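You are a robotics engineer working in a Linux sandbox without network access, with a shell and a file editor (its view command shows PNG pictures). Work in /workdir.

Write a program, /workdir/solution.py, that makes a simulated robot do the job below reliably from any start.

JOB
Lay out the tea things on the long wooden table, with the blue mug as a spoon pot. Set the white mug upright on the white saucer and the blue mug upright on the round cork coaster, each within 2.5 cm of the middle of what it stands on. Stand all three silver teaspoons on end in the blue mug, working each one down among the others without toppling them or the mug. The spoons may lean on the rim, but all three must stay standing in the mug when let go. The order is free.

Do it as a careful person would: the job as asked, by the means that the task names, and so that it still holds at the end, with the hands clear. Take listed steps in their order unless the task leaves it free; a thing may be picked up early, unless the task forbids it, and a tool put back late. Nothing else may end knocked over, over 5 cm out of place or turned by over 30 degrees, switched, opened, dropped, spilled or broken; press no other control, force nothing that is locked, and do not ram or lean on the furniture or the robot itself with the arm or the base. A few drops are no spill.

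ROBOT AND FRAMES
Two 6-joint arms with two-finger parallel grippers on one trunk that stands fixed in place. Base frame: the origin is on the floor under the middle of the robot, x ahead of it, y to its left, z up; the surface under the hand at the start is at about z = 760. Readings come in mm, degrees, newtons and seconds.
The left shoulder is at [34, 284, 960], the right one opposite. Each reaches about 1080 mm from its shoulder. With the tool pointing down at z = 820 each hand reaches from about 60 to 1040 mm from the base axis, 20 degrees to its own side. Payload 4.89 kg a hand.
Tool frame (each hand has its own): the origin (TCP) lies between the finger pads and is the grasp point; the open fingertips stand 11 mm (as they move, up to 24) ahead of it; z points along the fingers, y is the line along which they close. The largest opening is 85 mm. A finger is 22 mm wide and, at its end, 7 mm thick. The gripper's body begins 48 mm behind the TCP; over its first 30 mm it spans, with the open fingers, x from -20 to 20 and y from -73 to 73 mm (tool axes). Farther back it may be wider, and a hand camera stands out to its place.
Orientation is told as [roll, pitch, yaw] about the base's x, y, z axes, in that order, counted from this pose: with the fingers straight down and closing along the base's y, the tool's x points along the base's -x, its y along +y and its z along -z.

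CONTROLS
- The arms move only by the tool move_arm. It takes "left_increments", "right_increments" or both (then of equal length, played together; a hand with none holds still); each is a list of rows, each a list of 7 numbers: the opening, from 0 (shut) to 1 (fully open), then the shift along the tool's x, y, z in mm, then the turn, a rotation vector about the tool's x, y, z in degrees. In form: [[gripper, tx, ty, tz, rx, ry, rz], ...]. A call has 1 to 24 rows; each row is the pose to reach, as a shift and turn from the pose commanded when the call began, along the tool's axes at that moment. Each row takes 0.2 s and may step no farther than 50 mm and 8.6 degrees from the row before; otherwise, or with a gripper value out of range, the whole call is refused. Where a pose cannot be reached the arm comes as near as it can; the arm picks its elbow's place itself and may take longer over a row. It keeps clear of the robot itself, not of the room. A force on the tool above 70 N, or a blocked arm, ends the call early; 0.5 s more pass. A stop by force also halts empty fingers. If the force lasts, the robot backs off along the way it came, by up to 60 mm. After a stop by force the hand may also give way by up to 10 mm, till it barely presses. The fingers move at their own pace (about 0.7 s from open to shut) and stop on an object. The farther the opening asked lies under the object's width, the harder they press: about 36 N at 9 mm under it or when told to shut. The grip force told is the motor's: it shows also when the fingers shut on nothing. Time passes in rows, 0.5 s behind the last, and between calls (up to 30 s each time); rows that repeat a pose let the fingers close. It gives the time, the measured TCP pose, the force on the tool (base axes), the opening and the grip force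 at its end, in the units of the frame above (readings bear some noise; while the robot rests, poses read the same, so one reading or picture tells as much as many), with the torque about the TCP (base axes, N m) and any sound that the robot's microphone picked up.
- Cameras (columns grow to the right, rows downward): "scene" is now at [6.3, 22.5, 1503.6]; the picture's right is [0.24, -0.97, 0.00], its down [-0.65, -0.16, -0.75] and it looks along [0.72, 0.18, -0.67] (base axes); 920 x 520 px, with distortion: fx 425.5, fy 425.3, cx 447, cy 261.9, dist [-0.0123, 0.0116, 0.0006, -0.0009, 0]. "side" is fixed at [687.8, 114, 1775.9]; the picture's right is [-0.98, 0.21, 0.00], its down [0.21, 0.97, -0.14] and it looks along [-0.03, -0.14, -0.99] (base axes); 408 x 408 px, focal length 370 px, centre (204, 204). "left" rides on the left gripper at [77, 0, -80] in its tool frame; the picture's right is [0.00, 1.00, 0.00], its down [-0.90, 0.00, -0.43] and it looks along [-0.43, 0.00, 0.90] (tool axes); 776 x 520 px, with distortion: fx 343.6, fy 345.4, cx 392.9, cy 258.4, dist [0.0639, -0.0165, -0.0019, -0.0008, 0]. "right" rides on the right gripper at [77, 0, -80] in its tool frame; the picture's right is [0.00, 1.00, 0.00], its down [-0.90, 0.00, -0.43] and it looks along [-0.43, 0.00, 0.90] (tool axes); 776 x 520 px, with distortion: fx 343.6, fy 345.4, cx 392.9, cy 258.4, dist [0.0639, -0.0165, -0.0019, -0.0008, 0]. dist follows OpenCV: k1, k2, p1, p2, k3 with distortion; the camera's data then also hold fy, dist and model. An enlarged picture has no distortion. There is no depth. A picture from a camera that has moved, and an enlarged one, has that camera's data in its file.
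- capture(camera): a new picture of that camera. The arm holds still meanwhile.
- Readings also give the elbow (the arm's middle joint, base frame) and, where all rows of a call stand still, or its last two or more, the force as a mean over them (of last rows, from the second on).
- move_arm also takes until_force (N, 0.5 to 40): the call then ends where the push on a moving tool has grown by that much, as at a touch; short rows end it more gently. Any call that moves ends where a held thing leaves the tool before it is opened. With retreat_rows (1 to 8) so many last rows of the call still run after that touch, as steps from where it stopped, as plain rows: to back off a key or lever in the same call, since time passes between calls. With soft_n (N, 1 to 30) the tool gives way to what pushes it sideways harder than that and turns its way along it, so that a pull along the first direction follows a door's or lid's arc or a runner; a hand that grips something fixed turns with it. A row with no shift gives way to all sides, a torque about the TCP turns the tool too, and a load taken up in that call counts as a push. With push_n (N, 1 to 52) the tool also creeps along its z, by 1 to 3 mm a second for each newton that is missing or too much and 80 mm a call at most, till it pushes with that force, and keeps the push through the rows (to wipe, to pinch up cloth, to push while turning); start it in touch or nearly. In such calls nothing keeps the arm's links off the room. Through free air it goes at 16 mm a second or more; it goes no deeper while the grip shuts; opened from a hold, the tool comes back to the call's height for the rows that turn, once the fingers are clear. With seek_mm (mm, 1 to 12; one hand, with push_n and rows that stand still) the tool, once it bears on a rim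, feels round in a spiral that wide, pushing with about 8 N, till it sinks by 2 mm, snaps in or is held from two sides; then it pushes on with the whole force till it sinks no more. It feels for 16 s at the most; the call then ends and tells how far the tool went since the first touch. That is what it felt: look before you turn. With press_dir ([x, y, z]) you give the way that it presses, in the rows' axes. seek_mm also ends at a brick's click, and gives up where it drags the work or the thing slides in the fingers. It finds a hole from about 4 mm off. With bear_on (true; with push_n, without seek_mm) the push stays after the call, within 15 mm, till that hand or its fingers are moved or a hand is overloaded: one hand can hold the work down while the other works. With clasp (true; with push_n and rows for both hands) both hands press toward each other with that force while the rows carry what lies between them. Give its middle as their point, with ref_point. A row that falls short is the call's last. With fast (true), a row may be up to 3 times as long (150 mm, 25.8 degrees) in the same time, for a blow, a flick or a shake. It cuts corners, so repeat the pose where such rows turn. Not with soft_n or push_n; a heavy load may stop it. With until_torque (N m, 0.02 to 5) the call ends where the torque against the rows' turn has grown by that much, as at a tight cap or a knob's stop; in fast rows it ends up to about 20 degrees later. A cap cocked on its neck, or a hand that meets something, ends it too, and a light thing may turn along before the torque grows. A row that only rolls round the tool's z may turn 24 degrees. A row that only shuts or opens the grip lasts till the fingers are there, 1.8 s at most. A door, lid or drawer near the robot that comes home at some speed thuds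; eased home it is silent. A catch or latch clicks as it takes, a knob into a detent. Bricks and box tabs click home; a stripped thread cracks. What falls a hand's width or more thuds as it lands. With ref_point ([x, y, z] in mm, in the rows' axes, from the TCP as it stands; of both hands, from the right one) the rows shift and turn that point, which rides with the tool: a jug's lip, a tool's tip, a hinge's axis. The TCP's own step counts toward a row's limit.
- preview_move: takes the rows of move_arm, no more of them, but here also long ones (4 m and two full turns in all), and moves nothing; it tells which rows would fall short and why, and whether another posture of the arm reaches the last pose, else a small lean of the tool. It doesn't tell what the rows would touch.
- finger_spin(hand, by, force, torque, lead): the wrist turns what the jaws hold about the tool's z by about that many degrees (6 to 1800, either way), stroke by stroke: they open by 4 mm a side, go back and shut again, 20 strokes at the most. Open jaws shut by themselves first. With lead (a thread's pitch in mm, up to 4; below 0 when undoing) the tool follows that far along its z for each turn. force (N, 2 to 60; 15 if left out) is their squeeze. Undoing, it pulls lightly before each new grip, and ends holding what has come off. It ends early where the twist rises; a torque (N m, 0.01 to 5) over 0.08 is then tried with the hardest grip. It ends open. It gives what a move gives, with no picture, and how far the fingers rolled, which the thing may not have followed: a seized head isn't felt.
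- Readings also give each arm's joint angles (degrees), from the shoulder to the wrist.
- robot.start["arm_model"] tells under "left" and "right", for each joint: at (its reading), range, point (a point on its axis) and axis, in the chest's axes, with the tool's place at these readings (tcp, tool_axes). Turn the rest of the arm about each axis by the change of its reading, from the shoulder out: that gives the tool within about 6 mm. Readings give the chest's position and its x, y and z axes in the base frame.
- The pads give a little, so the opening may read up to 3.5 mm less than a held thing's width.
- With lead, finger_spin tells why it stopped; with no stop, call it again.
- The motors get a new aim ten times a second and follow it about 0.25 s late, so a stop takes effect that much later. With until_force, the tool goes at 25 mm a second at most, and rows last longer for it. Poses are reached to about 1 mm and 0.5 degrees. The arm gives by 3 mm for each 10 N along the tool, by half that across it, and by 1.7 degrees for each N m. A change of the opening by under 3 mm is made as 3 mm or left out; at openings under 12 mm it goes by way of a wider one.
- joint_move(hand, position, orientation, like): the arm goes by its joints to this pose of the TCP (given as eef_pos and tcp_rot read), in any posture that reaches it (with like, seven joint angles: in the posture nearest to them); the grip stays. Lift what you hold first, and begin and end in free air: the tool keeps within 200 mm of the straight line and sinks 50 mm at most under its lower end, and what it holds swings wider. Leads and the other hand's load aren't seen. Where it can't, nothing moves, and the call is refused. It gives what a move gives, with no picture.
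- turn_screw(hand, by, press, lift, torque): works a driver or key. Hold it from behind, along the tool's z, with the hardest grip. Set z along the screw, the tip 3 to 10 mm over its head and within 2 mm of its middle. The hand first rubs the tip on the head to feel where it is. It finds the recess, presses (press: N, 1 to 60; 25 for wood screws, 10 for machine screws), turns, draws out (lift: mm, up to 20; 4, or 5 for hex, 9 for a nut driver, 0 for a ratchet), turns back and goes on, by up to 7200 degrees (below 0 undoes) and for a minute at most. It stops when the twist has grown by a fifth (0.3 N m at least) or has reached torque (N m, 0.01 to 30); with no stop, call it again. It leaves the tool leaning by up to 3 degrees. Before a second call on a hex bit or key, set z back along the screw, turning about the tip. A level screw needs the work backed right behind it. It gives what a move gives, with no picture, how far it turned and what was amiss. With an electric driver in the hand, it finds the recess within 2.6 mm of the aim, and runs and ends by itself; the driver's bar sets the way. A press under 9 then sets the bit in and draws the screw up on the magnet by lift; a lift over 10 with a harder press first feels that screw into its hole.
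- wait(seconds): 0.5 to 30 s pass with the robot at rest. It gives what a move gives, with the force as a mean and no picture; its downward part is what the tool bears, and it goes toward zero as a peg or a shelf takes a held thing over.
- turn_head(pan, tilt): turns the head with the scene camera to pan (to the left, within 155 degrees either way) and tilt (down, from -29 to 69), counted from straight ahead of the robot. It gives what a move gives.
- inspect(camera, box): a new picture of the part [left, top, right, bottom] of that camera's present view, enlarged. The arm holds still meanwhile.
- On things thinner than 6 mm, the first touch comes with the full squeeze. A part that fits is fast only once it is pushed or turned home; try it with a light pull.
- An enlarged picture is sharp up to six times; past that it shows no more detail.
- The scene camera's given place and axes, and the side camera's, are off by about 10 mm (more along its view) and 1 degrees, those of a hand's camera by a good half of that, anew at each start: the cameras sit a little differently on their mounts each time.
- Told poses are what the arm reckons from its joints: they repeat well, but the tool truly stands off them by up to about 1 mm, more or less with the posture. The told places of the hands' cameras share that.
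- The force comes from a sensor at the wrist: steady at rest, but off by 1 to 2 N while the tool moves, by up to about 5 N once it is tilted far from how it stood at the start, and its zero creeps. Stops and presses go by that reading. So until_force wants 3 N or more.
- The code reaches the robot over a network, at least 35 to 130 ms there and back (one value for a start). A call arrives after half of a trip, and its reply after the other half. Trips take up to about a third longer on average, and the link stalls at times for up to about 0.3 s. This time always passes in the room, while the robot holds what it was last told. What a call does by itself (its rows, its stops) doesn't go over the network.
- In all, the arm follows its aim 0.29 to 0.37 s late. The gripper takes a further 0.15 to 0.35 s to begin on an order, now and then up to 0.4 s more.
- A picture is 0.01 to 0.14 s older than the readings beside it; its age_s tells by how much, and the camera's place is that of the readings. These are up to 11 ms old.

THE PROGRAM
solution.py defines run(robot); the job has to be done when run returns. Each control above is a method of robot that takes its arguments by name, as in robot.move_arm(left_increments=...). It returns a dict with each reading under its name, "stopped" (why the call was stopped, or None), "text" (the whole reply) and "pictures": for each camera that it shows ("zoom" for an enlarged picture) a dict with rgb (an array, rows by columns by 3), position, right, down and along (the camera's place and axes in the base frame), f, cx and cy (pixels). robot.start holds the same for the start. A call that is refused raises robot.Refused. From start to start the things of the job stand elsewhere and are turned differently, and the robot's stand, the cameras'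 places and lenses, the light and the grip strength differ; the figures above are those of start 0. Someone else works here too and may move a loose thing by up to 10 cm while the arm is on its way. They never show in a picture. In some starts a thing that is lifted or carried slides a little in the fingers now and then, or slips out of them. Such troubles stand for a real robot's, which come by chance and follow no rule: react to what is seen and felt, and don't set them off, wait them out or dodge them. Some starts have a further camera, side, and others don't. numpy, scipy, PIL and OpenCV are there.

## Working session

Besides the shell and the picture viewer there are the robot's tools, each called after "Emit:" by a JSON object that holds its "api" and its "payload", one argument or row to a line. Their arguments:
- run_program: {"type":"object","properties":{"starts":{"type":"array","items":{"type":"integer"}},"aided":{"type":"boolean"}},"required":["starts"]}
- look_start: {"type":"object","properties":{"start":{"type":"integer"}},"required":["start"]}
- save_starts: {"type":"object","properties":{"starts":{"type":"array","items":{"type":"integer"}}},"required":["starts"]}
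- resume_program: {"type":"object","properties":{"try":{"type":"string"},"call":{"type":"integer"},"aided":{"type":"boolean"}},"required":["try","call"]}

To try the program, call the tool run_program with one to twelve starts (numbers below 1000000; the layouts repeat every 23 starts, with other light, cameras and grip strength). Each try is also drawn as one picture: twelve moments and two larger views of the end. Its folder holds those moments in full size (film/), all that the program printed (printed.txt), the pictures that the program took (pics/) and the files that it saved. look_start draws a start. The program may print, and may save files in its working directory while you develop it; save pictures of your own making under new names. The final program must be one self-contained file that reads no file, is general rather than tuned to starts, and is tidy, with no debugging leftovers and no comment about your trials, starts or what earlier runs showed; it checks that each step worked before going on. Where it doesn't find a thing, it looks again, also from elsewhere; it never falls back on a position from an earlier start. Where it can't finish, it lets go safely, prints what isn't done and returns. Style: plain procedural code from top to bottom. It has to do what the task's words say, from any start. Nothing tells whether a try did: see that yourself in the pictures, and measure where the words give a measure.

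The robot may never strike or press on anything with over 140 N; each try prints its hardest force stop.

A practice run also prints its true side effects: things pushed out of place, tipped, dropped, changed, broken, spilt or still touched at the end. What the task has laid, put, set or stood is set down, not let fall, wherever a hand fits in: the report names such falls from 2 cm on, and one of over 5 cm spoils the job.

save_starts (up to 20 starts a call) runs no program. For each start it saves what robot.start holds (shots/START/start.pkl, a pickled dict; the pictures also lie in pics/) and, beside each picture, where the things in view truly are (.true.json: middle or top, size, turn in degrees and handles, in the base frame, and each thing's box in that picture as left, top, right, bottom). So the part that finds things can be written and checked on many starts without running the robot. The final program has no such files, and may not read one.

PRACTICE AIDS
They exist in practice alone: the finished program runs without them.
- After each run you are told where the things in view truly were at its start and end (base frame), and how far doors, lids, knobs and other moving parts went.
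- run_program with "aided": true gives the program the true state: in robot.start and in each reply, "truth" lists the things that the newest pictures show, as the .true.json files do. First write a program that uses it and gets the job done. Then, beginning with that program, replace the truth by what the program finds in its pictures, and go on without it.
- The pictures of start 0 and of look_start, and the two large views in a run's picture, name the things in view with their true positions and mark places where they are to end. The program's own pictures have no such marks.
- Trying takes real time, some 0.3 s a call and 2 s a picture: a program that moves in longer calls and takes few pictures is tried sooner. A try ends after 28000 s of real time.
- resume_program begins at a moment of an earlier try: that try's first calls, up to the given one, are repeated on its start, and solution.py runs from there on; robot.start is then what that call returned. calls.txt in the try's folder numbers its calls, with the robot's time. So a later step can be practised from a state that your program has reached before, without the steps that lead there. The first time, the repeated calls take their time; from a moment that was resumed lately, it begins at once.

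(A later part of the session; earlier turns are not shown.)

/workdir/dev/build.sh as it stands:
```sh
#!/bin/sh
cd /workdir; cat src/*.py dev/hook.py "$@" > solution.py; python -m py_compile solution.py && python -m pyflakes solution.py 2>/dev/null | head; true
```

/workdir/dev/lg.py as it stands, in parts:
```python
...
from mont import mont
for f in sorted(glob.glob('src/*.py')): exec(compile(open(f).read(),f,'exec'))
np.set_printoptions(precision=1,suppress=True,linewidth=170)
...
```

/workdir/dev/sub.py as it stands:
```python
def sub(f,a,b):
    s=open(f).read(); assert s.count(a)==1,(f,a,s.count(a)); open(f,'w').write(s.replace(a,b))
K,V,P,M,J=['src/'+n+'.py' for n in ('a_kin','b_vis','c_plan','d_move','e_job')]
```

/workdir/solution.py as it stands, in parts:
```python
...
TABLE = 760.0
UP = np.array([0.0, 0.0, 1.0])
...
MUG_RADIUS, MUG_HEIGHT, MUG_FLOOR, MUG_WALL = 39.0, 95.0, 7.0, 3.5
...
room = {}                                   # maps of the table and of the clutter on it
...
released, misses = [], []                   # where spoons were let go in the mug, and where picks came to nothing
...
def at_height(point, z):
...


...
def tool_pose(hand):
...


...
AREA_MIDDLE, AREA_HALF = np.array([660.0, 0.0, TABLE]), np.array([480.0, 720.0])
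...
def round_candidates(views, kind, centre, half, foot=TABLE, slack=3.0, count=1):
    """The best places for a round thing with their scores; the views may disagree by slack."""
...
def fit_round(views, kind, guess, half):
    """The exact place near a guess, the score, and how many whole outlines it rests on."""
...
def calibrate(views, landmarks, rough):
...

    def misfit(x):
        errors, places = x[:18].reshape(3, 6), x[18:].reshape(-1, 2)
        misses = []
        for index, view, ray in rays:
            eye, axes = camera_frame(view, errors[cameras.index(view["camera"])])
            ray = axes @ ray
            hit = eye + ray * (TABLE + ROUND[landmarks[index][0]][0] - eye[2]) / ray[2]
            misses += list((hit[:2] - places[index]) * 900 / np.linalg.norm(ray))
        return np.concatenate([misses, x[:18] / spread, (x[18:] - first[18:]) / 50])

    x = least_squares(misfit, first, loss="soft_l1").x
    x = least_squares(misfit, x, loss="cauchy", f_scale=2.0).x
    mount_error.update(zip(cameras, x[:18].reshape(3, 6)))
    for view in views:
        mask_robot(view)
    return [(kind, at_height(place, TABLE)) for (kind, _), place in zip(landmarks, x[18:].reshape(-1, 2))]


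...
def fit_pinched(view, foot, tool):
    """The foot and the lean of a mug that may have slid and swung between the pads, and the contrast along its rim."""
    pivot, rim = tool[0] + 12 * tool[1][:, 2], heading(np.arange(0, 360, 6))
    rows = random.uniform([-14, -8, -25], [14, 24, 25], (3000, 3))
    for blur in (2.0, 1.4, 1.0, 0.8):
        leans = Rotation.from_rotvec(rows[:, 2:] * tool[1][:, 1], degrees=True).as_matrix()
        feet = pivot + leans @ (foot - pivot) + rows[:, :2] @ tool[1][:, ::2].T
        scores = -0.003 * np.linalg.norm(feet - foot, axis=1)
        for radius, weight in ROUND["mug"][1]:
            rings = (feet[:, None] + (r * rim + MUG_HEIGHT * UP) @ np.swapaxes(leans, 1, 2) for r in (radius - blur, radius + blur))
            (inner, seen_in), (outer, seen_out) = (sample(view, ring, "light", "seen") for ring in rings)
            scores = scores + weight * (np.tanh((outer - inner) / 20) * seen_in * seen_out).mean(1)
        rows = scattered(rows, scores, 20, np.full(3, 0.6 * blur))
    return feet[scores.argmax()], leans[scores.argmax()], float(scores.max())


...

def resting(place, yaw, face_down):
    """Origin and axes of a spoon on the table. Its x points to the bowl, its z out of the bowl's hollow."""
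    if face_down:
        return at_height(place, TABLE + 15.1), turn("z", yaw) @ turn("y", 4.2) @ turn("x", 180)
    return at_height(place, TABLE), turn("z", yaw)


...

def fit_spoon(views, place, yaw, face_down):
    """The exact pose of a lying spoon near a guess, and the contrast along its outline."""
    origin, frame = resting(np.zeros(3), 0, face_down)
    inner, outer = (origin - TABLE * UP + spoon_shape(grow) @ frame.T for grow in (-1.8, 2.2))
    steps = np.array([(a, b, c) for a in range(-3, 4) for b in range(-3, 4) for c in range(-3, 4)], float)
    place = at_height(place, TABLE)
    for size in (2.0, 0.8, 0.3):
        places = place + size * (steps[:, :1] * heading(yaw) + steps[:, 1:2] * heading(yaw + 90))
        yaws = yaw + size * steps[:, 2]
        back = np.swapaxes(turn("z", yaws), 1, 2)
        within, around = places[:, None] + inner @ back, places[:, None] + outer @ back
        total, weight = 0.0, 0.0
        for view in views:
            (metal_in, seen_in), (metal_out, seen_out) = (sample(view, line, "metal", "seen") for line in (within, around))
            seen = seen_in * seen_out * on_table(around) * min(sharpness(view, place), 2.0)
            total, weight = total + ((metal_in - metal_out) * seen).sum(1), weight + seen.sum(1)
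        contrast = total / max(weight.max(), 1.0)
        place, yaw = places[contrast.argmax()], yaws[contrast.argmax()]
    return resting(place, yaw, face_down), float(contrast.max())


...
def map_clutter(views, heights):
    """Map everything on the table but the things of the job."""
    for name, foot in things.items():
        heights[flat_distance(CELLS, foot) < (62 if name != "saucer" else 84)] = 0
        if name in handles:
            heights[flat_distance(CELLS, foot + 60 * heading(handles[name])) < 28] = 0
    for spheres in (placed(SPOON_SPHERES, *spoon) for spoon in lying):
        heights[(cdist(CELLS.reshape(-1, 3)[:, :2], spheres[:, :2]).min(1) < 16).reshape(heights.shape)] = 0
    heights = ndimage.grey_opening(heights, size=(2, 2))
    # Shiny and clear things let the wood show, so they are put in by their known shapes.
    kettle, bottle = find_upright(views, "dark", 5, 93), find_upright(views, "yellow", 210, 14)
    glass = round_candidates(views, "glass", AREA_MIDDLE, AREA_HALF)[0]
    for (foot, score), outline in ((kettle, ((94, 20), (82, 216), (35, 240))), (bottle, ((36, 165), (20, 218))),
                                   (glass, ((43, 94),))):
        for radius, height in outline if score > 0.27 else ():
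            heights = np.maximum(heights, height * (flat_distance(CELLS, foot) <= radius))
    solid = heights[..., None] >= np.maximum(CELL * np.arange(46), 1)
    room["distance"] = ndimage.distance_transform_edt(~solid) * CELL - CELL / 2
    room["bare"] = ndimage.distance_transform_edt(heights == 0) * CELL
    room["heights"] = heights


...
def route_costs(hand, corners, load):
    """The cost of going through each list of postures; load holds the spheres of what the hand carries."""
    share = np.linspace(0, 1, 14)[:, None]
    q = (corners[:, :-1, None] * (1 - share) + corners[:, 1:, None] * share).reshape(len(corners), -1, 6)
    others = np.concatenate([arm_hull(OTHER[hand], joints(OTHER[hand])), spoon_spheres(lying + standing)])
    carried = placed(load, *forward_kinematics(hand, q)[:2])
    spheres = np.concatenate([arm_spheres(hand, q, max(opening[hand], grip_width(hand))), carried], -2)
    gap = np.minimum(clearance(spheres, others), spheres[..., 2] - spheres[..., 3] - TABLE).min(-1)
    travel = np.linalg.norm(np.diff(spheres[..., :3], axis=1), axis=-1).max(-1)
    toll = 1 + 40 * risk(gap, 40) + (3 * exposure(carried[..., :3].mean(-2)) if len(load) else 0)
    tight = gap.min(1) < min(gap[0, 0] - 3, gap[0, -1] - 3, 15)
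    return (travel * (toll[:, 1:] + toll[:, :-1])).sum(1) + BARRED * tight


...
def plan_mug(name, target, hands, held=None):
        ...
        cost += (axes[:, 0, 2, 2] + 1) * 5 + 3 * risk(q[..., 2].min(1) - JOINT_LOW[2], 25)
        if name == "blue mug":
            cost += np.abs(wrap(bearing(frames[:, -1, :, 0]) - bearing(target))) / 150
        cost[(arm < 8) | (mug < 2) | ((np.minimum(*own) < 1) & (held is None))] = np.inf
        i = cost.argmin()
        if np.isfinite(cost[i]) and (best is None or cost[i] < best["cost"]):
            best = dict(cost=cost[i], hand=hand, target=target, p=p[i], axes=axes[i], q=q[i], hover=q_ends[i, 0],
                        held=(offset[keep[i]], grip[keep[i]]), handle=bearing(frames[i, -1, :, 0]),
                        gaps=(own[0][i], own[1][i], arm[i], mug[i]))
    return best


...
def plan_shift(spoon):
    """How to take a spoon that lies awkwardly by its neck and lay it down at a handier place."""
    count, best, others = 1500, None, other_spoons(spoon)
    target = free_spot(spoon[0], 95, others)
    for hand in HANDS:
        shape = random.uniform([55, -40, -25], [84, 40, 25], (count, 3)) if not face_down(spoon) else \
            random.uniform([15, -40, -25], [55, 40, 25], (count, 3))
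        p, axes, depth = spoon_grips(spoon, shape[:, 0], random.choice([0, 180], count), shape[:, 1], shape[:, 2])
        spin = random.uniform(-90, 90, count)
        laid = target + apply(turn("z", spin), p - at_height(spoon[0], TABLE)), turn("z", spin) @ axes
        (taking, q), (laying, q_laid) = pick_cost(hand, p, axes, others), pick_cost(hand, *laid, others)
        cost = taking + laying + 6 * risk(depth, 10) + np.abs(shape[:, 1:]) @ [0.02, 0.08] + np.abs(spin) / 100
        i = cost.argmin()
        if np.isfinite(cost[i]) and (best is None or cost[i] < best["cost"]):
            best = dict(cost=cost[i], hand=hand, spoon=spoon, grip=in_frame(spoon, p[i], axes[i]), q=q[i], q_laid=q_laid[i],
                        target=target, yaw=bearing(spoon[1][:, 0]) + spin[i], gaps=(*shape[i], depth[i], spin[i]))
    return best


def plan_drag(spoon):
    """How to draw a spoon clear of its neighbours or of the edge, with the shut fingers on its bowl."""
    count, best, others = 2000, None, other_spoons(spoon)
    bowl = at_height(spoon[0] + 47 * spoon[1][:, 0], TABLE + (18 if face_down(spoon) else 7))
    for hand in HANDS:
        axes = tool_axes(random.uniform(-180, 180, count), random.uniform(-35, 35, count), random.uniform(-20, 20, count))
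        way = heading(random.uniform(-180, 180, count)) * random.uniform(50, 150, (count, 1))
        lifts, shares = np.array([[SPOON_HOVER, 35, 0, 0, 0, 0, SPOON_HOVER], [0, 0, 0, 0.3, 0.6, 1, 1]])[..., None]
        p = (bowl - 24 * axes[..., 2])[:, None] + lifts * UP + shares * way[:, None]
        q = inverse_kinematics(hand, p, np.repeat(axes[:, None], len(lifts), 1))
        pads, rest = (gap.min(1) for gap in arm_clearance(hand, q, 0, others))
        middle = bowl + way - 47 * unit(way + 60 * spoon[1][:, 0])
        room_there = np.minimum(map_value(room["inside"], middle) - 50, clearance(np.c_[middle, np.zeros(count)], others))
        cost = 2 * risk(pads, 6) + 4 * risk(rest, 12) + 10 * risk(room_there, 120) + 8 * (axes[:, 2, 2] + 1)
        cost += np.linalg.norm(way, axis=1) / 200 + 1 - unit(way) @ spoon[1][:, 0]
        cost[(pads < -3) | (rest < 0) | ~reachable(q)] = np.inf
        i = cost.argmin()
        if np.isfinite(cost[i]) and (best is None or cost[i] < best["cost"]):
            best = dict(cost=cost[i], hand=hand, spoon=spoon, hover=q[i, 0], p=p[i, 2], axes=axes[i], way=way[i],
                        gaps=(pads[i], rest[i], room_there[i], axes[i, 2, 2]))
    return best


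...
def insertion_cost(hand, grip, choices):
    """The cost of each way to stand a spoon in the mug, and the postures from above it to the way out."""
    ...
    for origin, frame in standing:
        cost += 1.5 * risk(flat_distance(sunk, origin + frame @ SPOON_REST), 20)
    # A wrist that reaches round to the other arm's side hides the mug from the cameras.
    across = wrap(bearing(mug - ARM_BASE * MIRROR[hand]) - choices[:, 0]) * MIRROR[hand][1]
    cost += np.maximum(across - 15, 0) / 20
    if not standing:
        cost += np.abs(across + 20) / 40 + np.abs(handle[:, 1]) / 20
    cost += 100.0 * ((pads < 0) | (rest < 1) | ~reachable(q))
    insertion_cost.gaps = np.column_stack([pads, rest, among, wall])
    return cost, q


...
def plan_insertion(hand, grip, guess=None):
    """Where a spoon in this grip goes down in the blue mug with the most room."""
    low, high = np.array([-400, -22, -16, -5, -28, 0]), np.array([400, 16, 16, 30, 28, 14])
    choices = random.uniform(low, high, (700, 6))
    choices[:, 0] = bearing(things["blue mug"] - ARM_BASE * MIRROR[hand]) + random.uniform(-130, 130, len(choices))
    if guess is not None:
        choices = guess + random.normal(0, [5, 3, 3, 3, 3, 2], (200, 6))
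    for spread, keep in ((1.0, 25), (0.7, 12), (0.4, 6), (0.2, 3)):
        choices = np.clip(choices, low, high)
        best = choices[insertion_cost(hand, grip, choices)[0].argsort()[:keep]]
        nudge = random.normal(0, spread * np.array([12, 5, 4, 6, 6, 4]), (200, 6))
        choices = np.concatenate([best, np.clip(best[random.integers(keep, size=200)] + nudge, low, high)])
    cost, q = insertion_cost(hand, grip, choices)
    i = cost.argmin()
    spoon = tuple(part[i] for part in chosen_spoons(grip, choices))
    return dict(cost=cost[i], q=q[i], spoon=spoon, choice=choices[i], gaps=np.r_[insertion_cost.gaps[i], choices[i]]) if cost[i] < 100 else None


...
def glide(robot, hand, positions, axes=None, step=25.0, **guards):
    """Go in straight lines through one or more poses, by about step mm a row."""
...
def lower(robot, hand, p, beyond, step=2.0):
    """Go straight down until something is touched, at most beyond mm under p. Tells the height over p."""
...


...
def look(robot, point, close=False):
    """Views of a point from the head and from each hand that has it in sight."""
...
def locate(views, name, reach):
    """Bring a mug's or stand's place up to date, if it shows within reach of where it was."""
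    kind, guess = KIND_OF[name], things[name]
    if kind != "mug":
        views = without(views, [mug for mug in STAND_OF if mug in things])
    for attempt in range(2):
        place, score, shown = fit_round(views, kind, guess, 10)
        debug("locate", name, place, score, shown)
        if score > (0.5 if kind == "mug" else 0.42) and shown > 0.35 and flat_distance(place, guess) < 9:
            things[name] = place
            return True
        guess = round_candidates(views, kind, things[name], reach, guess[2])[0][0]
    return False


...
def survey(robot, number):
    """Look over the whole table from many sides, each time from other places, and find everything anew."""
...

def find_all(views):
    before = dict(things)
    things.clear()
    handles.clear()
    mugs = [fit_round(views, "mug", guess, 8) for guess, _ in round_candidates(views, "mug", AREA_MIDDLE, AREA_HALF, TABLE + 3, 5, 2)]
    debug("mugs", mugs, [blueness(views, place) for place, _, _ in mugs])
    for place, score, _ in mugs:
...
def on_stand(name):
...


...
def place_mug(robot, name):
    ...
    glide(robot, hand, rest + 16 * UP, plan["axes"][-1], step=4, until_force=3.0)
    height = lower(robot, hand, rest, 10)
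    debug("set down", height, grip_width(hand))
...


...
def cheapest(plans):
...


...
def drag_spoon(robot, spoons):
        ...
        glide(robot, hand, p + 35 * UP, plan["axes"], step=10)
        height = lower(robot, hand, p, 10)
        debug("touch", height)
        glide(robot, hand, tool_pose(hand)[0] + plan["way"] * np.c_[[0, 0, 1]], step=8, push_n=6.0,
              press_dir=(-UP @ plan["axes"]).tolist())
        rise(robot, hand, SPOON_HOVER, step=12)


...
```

```bash
cd /workdir && cat > dev/final.py <<'E'
import glob,re
s=''.join(open(f).read() for f in sorted(glob.glob('src/*.py')))
s=re.sub(r'(?m)^ *debug\(.*\n','',s)
def sub(a,b):
    global s
    assert s.count(a)==1,(a,s.count(a)); s=s.replace(a,b)
sub('    room["heights"] = heights\n','')
sub('    insertion_cost.gaps = np.column_stack([pads, rest, among, wall])\n','')
sub(',\n                        gaps=(own[0][i], own[1][i], arm[i], mug[i]))',')')
sub(', gaps=(*shape[i], depth[i], spin[i]))',')')
sub(',\n                        gaps=(pads[i], rest[i], room_there[i], axes[i, 2, 2]))',')')
sub(', gaps=np.r_[insertion_cost.gaps[i], choices[i]])',')')
sub('height = lower(robot, hand, rest, 10)','lower(robot, hand, rest, 10)')
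sub('height = lower(robot, hand, p, 10)','lower(robot, hand, p, 10)')
assert 'debug' not in s and 'gaps' not in s
open('solution.py','w').write(s)
E
python dev/final.py && python -m pyflakes solution.py; wc solution.py; awk 'length>130{print FILENAME": "FNR": "length}' solution.py; grep -n -i "trial\|earlier\|start\b" solution.py | cut -c1-150 | head -30; python - <<'E'
import ast,re
s=open('/workdir/solution.py').read(); t=ast.parse(s)
names=[n.name for n in t.body if isinstance(n,ast.FunctionDef)]
for n in t.body:
    if isinstance(n,ast.Assign):
        for x in ast.walk(n.targets[0]):
            if isinstance(x,ast.Name): names.append(x.id)
print('unused:',[n for n in names if len(re.findall(r'\b'+n+r'\b',s))<2])
print('dups:',{n for n in names if names.count(n)>1})
# locals that shadow module-level names
for f in t.body:
    if isinstance(f,ast.FunctionDef):
        loc={x.id for x in ast.walk(f) if isinstance(x,ast.Name) and isinstance(x.ctx,ast.Store)}|{a.arg for a in f.args.args}
        if loc&set(names): print(f.name,loc&set(names))
        used={x.id for x in ast.walk(f) if isinstance(x,ast.Name) and isinstance(x.ctx,ast.Load)}
        un=loc-used-{'_'}
        if un: print('unused local',f.name,un)
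E
```

```text
 1602 10681 80831 solution.py
solution.py: 432: 132
solution.py: 1297: 134
372:            start = guess
374:                start = round_candidates([view], kind, guess, 90 if view["camera"] == "scene" else 30, slack=0)[0][0]
375:            place, score, shown = fit_round([view], kind, start, 6)
823:    start, count = joints(hand), 120
824:    vias = start + np.sort(random.uniform(0, 1, (count, 2, 1)), 1) * (goal - start)
830:        corners = np.concatenate([np.tile(start, (count, 1, 1)), vias, np.tile(goal, (count, 1, 1))], 1)
877:    count, start, best = 5000, things[name], None
884:        feet = start + share[:, None] * (target - start)
885:        feet = feet + (bow * np.sin(np.pi * share))[..., None] * heading(bearing(target - start) + 90)
887:        feet = np.concatenate([np.tile(start, (count, 1, 1)), feet, np.tile(target, (count, 1, 1))], 1)
1016:    earlier = spoon_spheres(standing)
1017:    pads, rest = (gap.min(1) for gap in arm_clearance(hand, q, RELEASE_OPEN, np.concatenate([earlier, spoon_spheres(lying)])))
1019:    among = sphere_gap(spoon, earlier).min((1, 2))
1584:    note(robot.start)
unused: ['run']
dups: set()
calibrate {'misses'}
resting {'face_down'}
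fit_spoon {'face_down'}
route_costs {'travel'}
unused local locate {'attempt'}
python3.13: No module named pyflakes
```

```bash
cd /workdir && python - <<'E'
exec(open('dev/sub.py').read())
import re
s=open(V).read()
a=s.index('    def misfit(x):'); b=s.index('    x = least_squares(misfit, first')
s=s[:a]+s[a:b].replace('misses','offsets')+s[b:]
s=s.replace('def resting(place, yaw, face_down):','def resting(place, yaw, overturned):').replace('    if face_down:\n        return at_height(place, TABLE + 15.1)','    if overturned:\n        return at_height(place, TABLE + 15.1)')
s=s.replace('def fit_spoon(views, place, yaw, face_down):','def fit_spoon(views, place, yaw, overturned):').replace('resting(np.zeros(3), 0, face_down)','resting(np.zeros(3), 0, overturned)').replace('return resting(place, yaw, face_down), float','return resting(place, yaw, overturned), float')
assert 'face_down' not in s
open(V,'w').write(s)
sub(V,'''            rings = (feet[:, None] + (r * rim + MUG_HEIGHT * UP) @ np.swapaxes(leans, 1, 2) for r in (radius - blur, radius + blur))
''','''            circles = (r * rim + MUG_HEIGHT * UP for r in (radius - blur, radius + blur))
            rings = (feet[:, None] + circle @ np.swapaxes(leans, 1, 2) for circle in circles)
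''')
sub(P,'    travel = np.linalg.norm(np.diff(spheres','    lengths = np.linalg.norm(np.diff(spheres')
sub(P,'return (travel * (toll','return (lengths * (toll')
sub(M,'for attempt in range(2):','for _ in range(2):')
sub(M,'''    mugs = [fit_round(views, "mug", guess, 8) for guess, _ in round_candidates(views, "mug", AREA_MIDDLE, AREA_HALF, TABLE + 3, 5, 2)]
''','''    guesses = round_candidates(views, "mug", AREA_MIDDLE, AREA_HALF, foot=TABLE + 3, slack=5, count=2)
    mugs = [fit_round(views, "mug", guess, 8) for guess, _ in guesses]
''')
sub(M,'''def find_all(views):
''','''def find_all(views):
    """Find the mugs, the stands and the lying spoons, and map what else is on the table."""
''')
sub(J,'''        glide(robot, hand, tool_pose(hand)[0] + plan["way"] * np.c_[[0, 0, 1]], step=8, push_n=6.0,
              press_dir=(-UP @ plan["axes"]).tolist())
''','''        here = tool_pose(hand)[0]
        glide(robot, hand, [here, here, here + plan["way"]], step=8, push_n=6.0, press_dir=(-UP @ plan["axes"]).tolist())
''')
E
python dev/final.py; cat > dev/lint.py <<'E'
import ast,re,builtins,symtable
s=open('/workdir/solution.py').read()
top=symtable.symtable(s,'s','exec'); g={x.get_name() for x in top.get_symbols() if x.is_assigned() or x.is_imported()}|set(dir(builtins))
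def walk(t):
    for x in t.get_symbols():
        if x.is_global() and x.is_referenced() and x.get_name() not in g: print('undefined',t.get_name(),x.get_name())
    for c in t.get_children(): walk(c)
walk(top)
t=ast.parse(s); names=[n.name for n in t.body if isinstance(n,ast.FunctionDef)]
for n in t.body:
    if isinstance(n,ast.Assign): names+=[x.id for x in ast.walk(n.targets[0]) if isinstance(x,ast.Name)]
    if isinstance(n,(ast.Import,ast.ImportFrom)): names+=[a.asname or a.name for a in n.names]
print('unused:',[n for n in names if len(re.findall(r'\b'+n+r'\b',s))<2])
for f in t.body:
    if isinstance(f,ast.FunctionDef):
        loc={x.id for x in ast.walk(f) if isinstance(x,ast.Name) and isinstance(x.ctx,ast.Store)}|{a.arg for a in f.args.args}
        if loc&set(names): print('shadow',f.name,loc&set(names))
        un=loc-{x.id for x in ast.walk(f) if isinstance(x,ast.Name) and isinstance(x.ctx,ast.Load)}-{'_'}
        if un: print('unused local',f.name,un)
print('long',[i+1 for i,l in enumerate(s.split('\n')) if len(l)>130])
E
python dev/lint.py; grep -n -B3 -A3 '^# -----' solution.py | grep -c '^[0-9]*-$'; sed -n '/^def place_mug/,/^def find_again/p;/^def drag_spoon/,/^def work_down/p' solution.py
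```

```text
unused: ['run']
long []
35
def place_mug(robot, name):
    """Set a mug on its stand. Tells whether that worked.

    Where no one grip reaches both, or the stand doesn't show and may be under the mug, it is set aside first.
    """
    stand = STAND_OF[name]
    aside = free_spot((things[name] + things.get(stand, AREA_MIDDLE)) / 2, 85, spoon_spheres(lying))
    plan = plan_mug(name, at_height(things[stand], STAND_TOP), HANDS) if stand in things else None
    plan = plan or plan_mug(name, aside, HANDS)
    if plan is None or not take_mug(robot, name, plan) or not carry_mug(robot, name, plan):
        return False
    hand, target = plan["hand"], plan["target"]
    for _ in range(4):
        held = check_pinch(robot, name, plan)
        # The stand may have been moved meanwhile. Where it hasn't, the mug may well hide it.
        if target is not aside and locate(look(robot, target), stand, 130):
            target = at_height(things[stand], STAND_TOP)
        if held is plan["held"] and flat_distance(target, plan["target"]) < 8:
            break
        plan = plan_mug(name, target, [hand], held) or plan_mug(name, aside, [hand], held)
        if plan is None or not carry_mug(robot, name, plan):
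            return False
        target = plan["target"]
    rest = plan["p"][-1] + target - plan["target"]
    glide(robot, hand, rest + 16 * UP, plan["axes"][-1], step=4, until_force=3.0)
    lower(robot, hand, rest, 10)
    set_grip(robot, hand, PINCH_OPEN - 4)
    rise(robot, hand, PINCH_HOVER, step=12)
    things[name] = target
    views = look(robot, target + MUG_HEIGHT / 2 * UP)
    return stand in things and not standing and locate(views, name, 20) and (target is aside or on_stand(name))


# ---------------------------------------------------------------- the spoons

ON_EDGE = 4.8                               # a handle that reads thinner has rolled between the pads


def find_again(robot, spoon):
def drag_spoon(robot, spoons):
    """Draw one of these spoons, which the fingers can't get round, into the open."""
    plan = cheapest(map(plan_drag, spoons))
    if plan is None:
        return
    hand = plan["hand"]
    misses.clear()
    park(robot, OTHER[hand])
    opening[hand] = 3.0
    spoon = find_again(robot, plan["spoon"]) if travel(robot, hand, plan["hover"]) else None
    if spoon is not None:
        p = plan["p"] + at_height(spoon[0] - plan["spoon"][0], 0)
        glide(robot, hand, p + 35 * UP, plan["axes"], step=10)
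        lower(robot, hand, p, 10)
        here = tool_pose(hand)[0]
        glide(robot, hand, [here, here, here + plan["way"]], step=8, push_n=6.0, press_dir=(-UP @ plan["axes"]).tolist())
        rise(robot, hand, SPOON_HOVER, step=12)


def work_down(robot, hand, grip, choice):
```

```bash
cd /workdir && python - <<'E'
exec(open('dev/sub.py').read())
sub(J,'''    plan = cheapest(map(plan_drag, spoons))
''','''    misses.clear()
    plan = cheapest(map(plan_drag, spoons))
''')
sub(J,'''    hand = plan["hand"]
    misses.clear()
''','''    hand = plan["hand"]
''')
sub(J,'''    views = look(robot, target + MUG_HEIGHT / 2 * UP)
    return stand in things and not standing and locate(views, name, 20) and (target is aside or on_stand(name))
''','''    # A stand that didn't show, and spoons that were in the blue mug already, call for a new survey.
    if stand not in things or standing:
        return False
    return locate(look(robot, target + MUG_HEIGHT / 2 * UP), name, 20) and (target is aside or on_stand(name))
''')
E
python dev/final.py; python dev/lint.py; python -m py_compile solution.py; md5sum solution.py; cp solution.py dev/final_v1.py
```

```text
unused: ['run']
long []
3595159ee09e960f60371b52c5d9ed75  solution.py
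```

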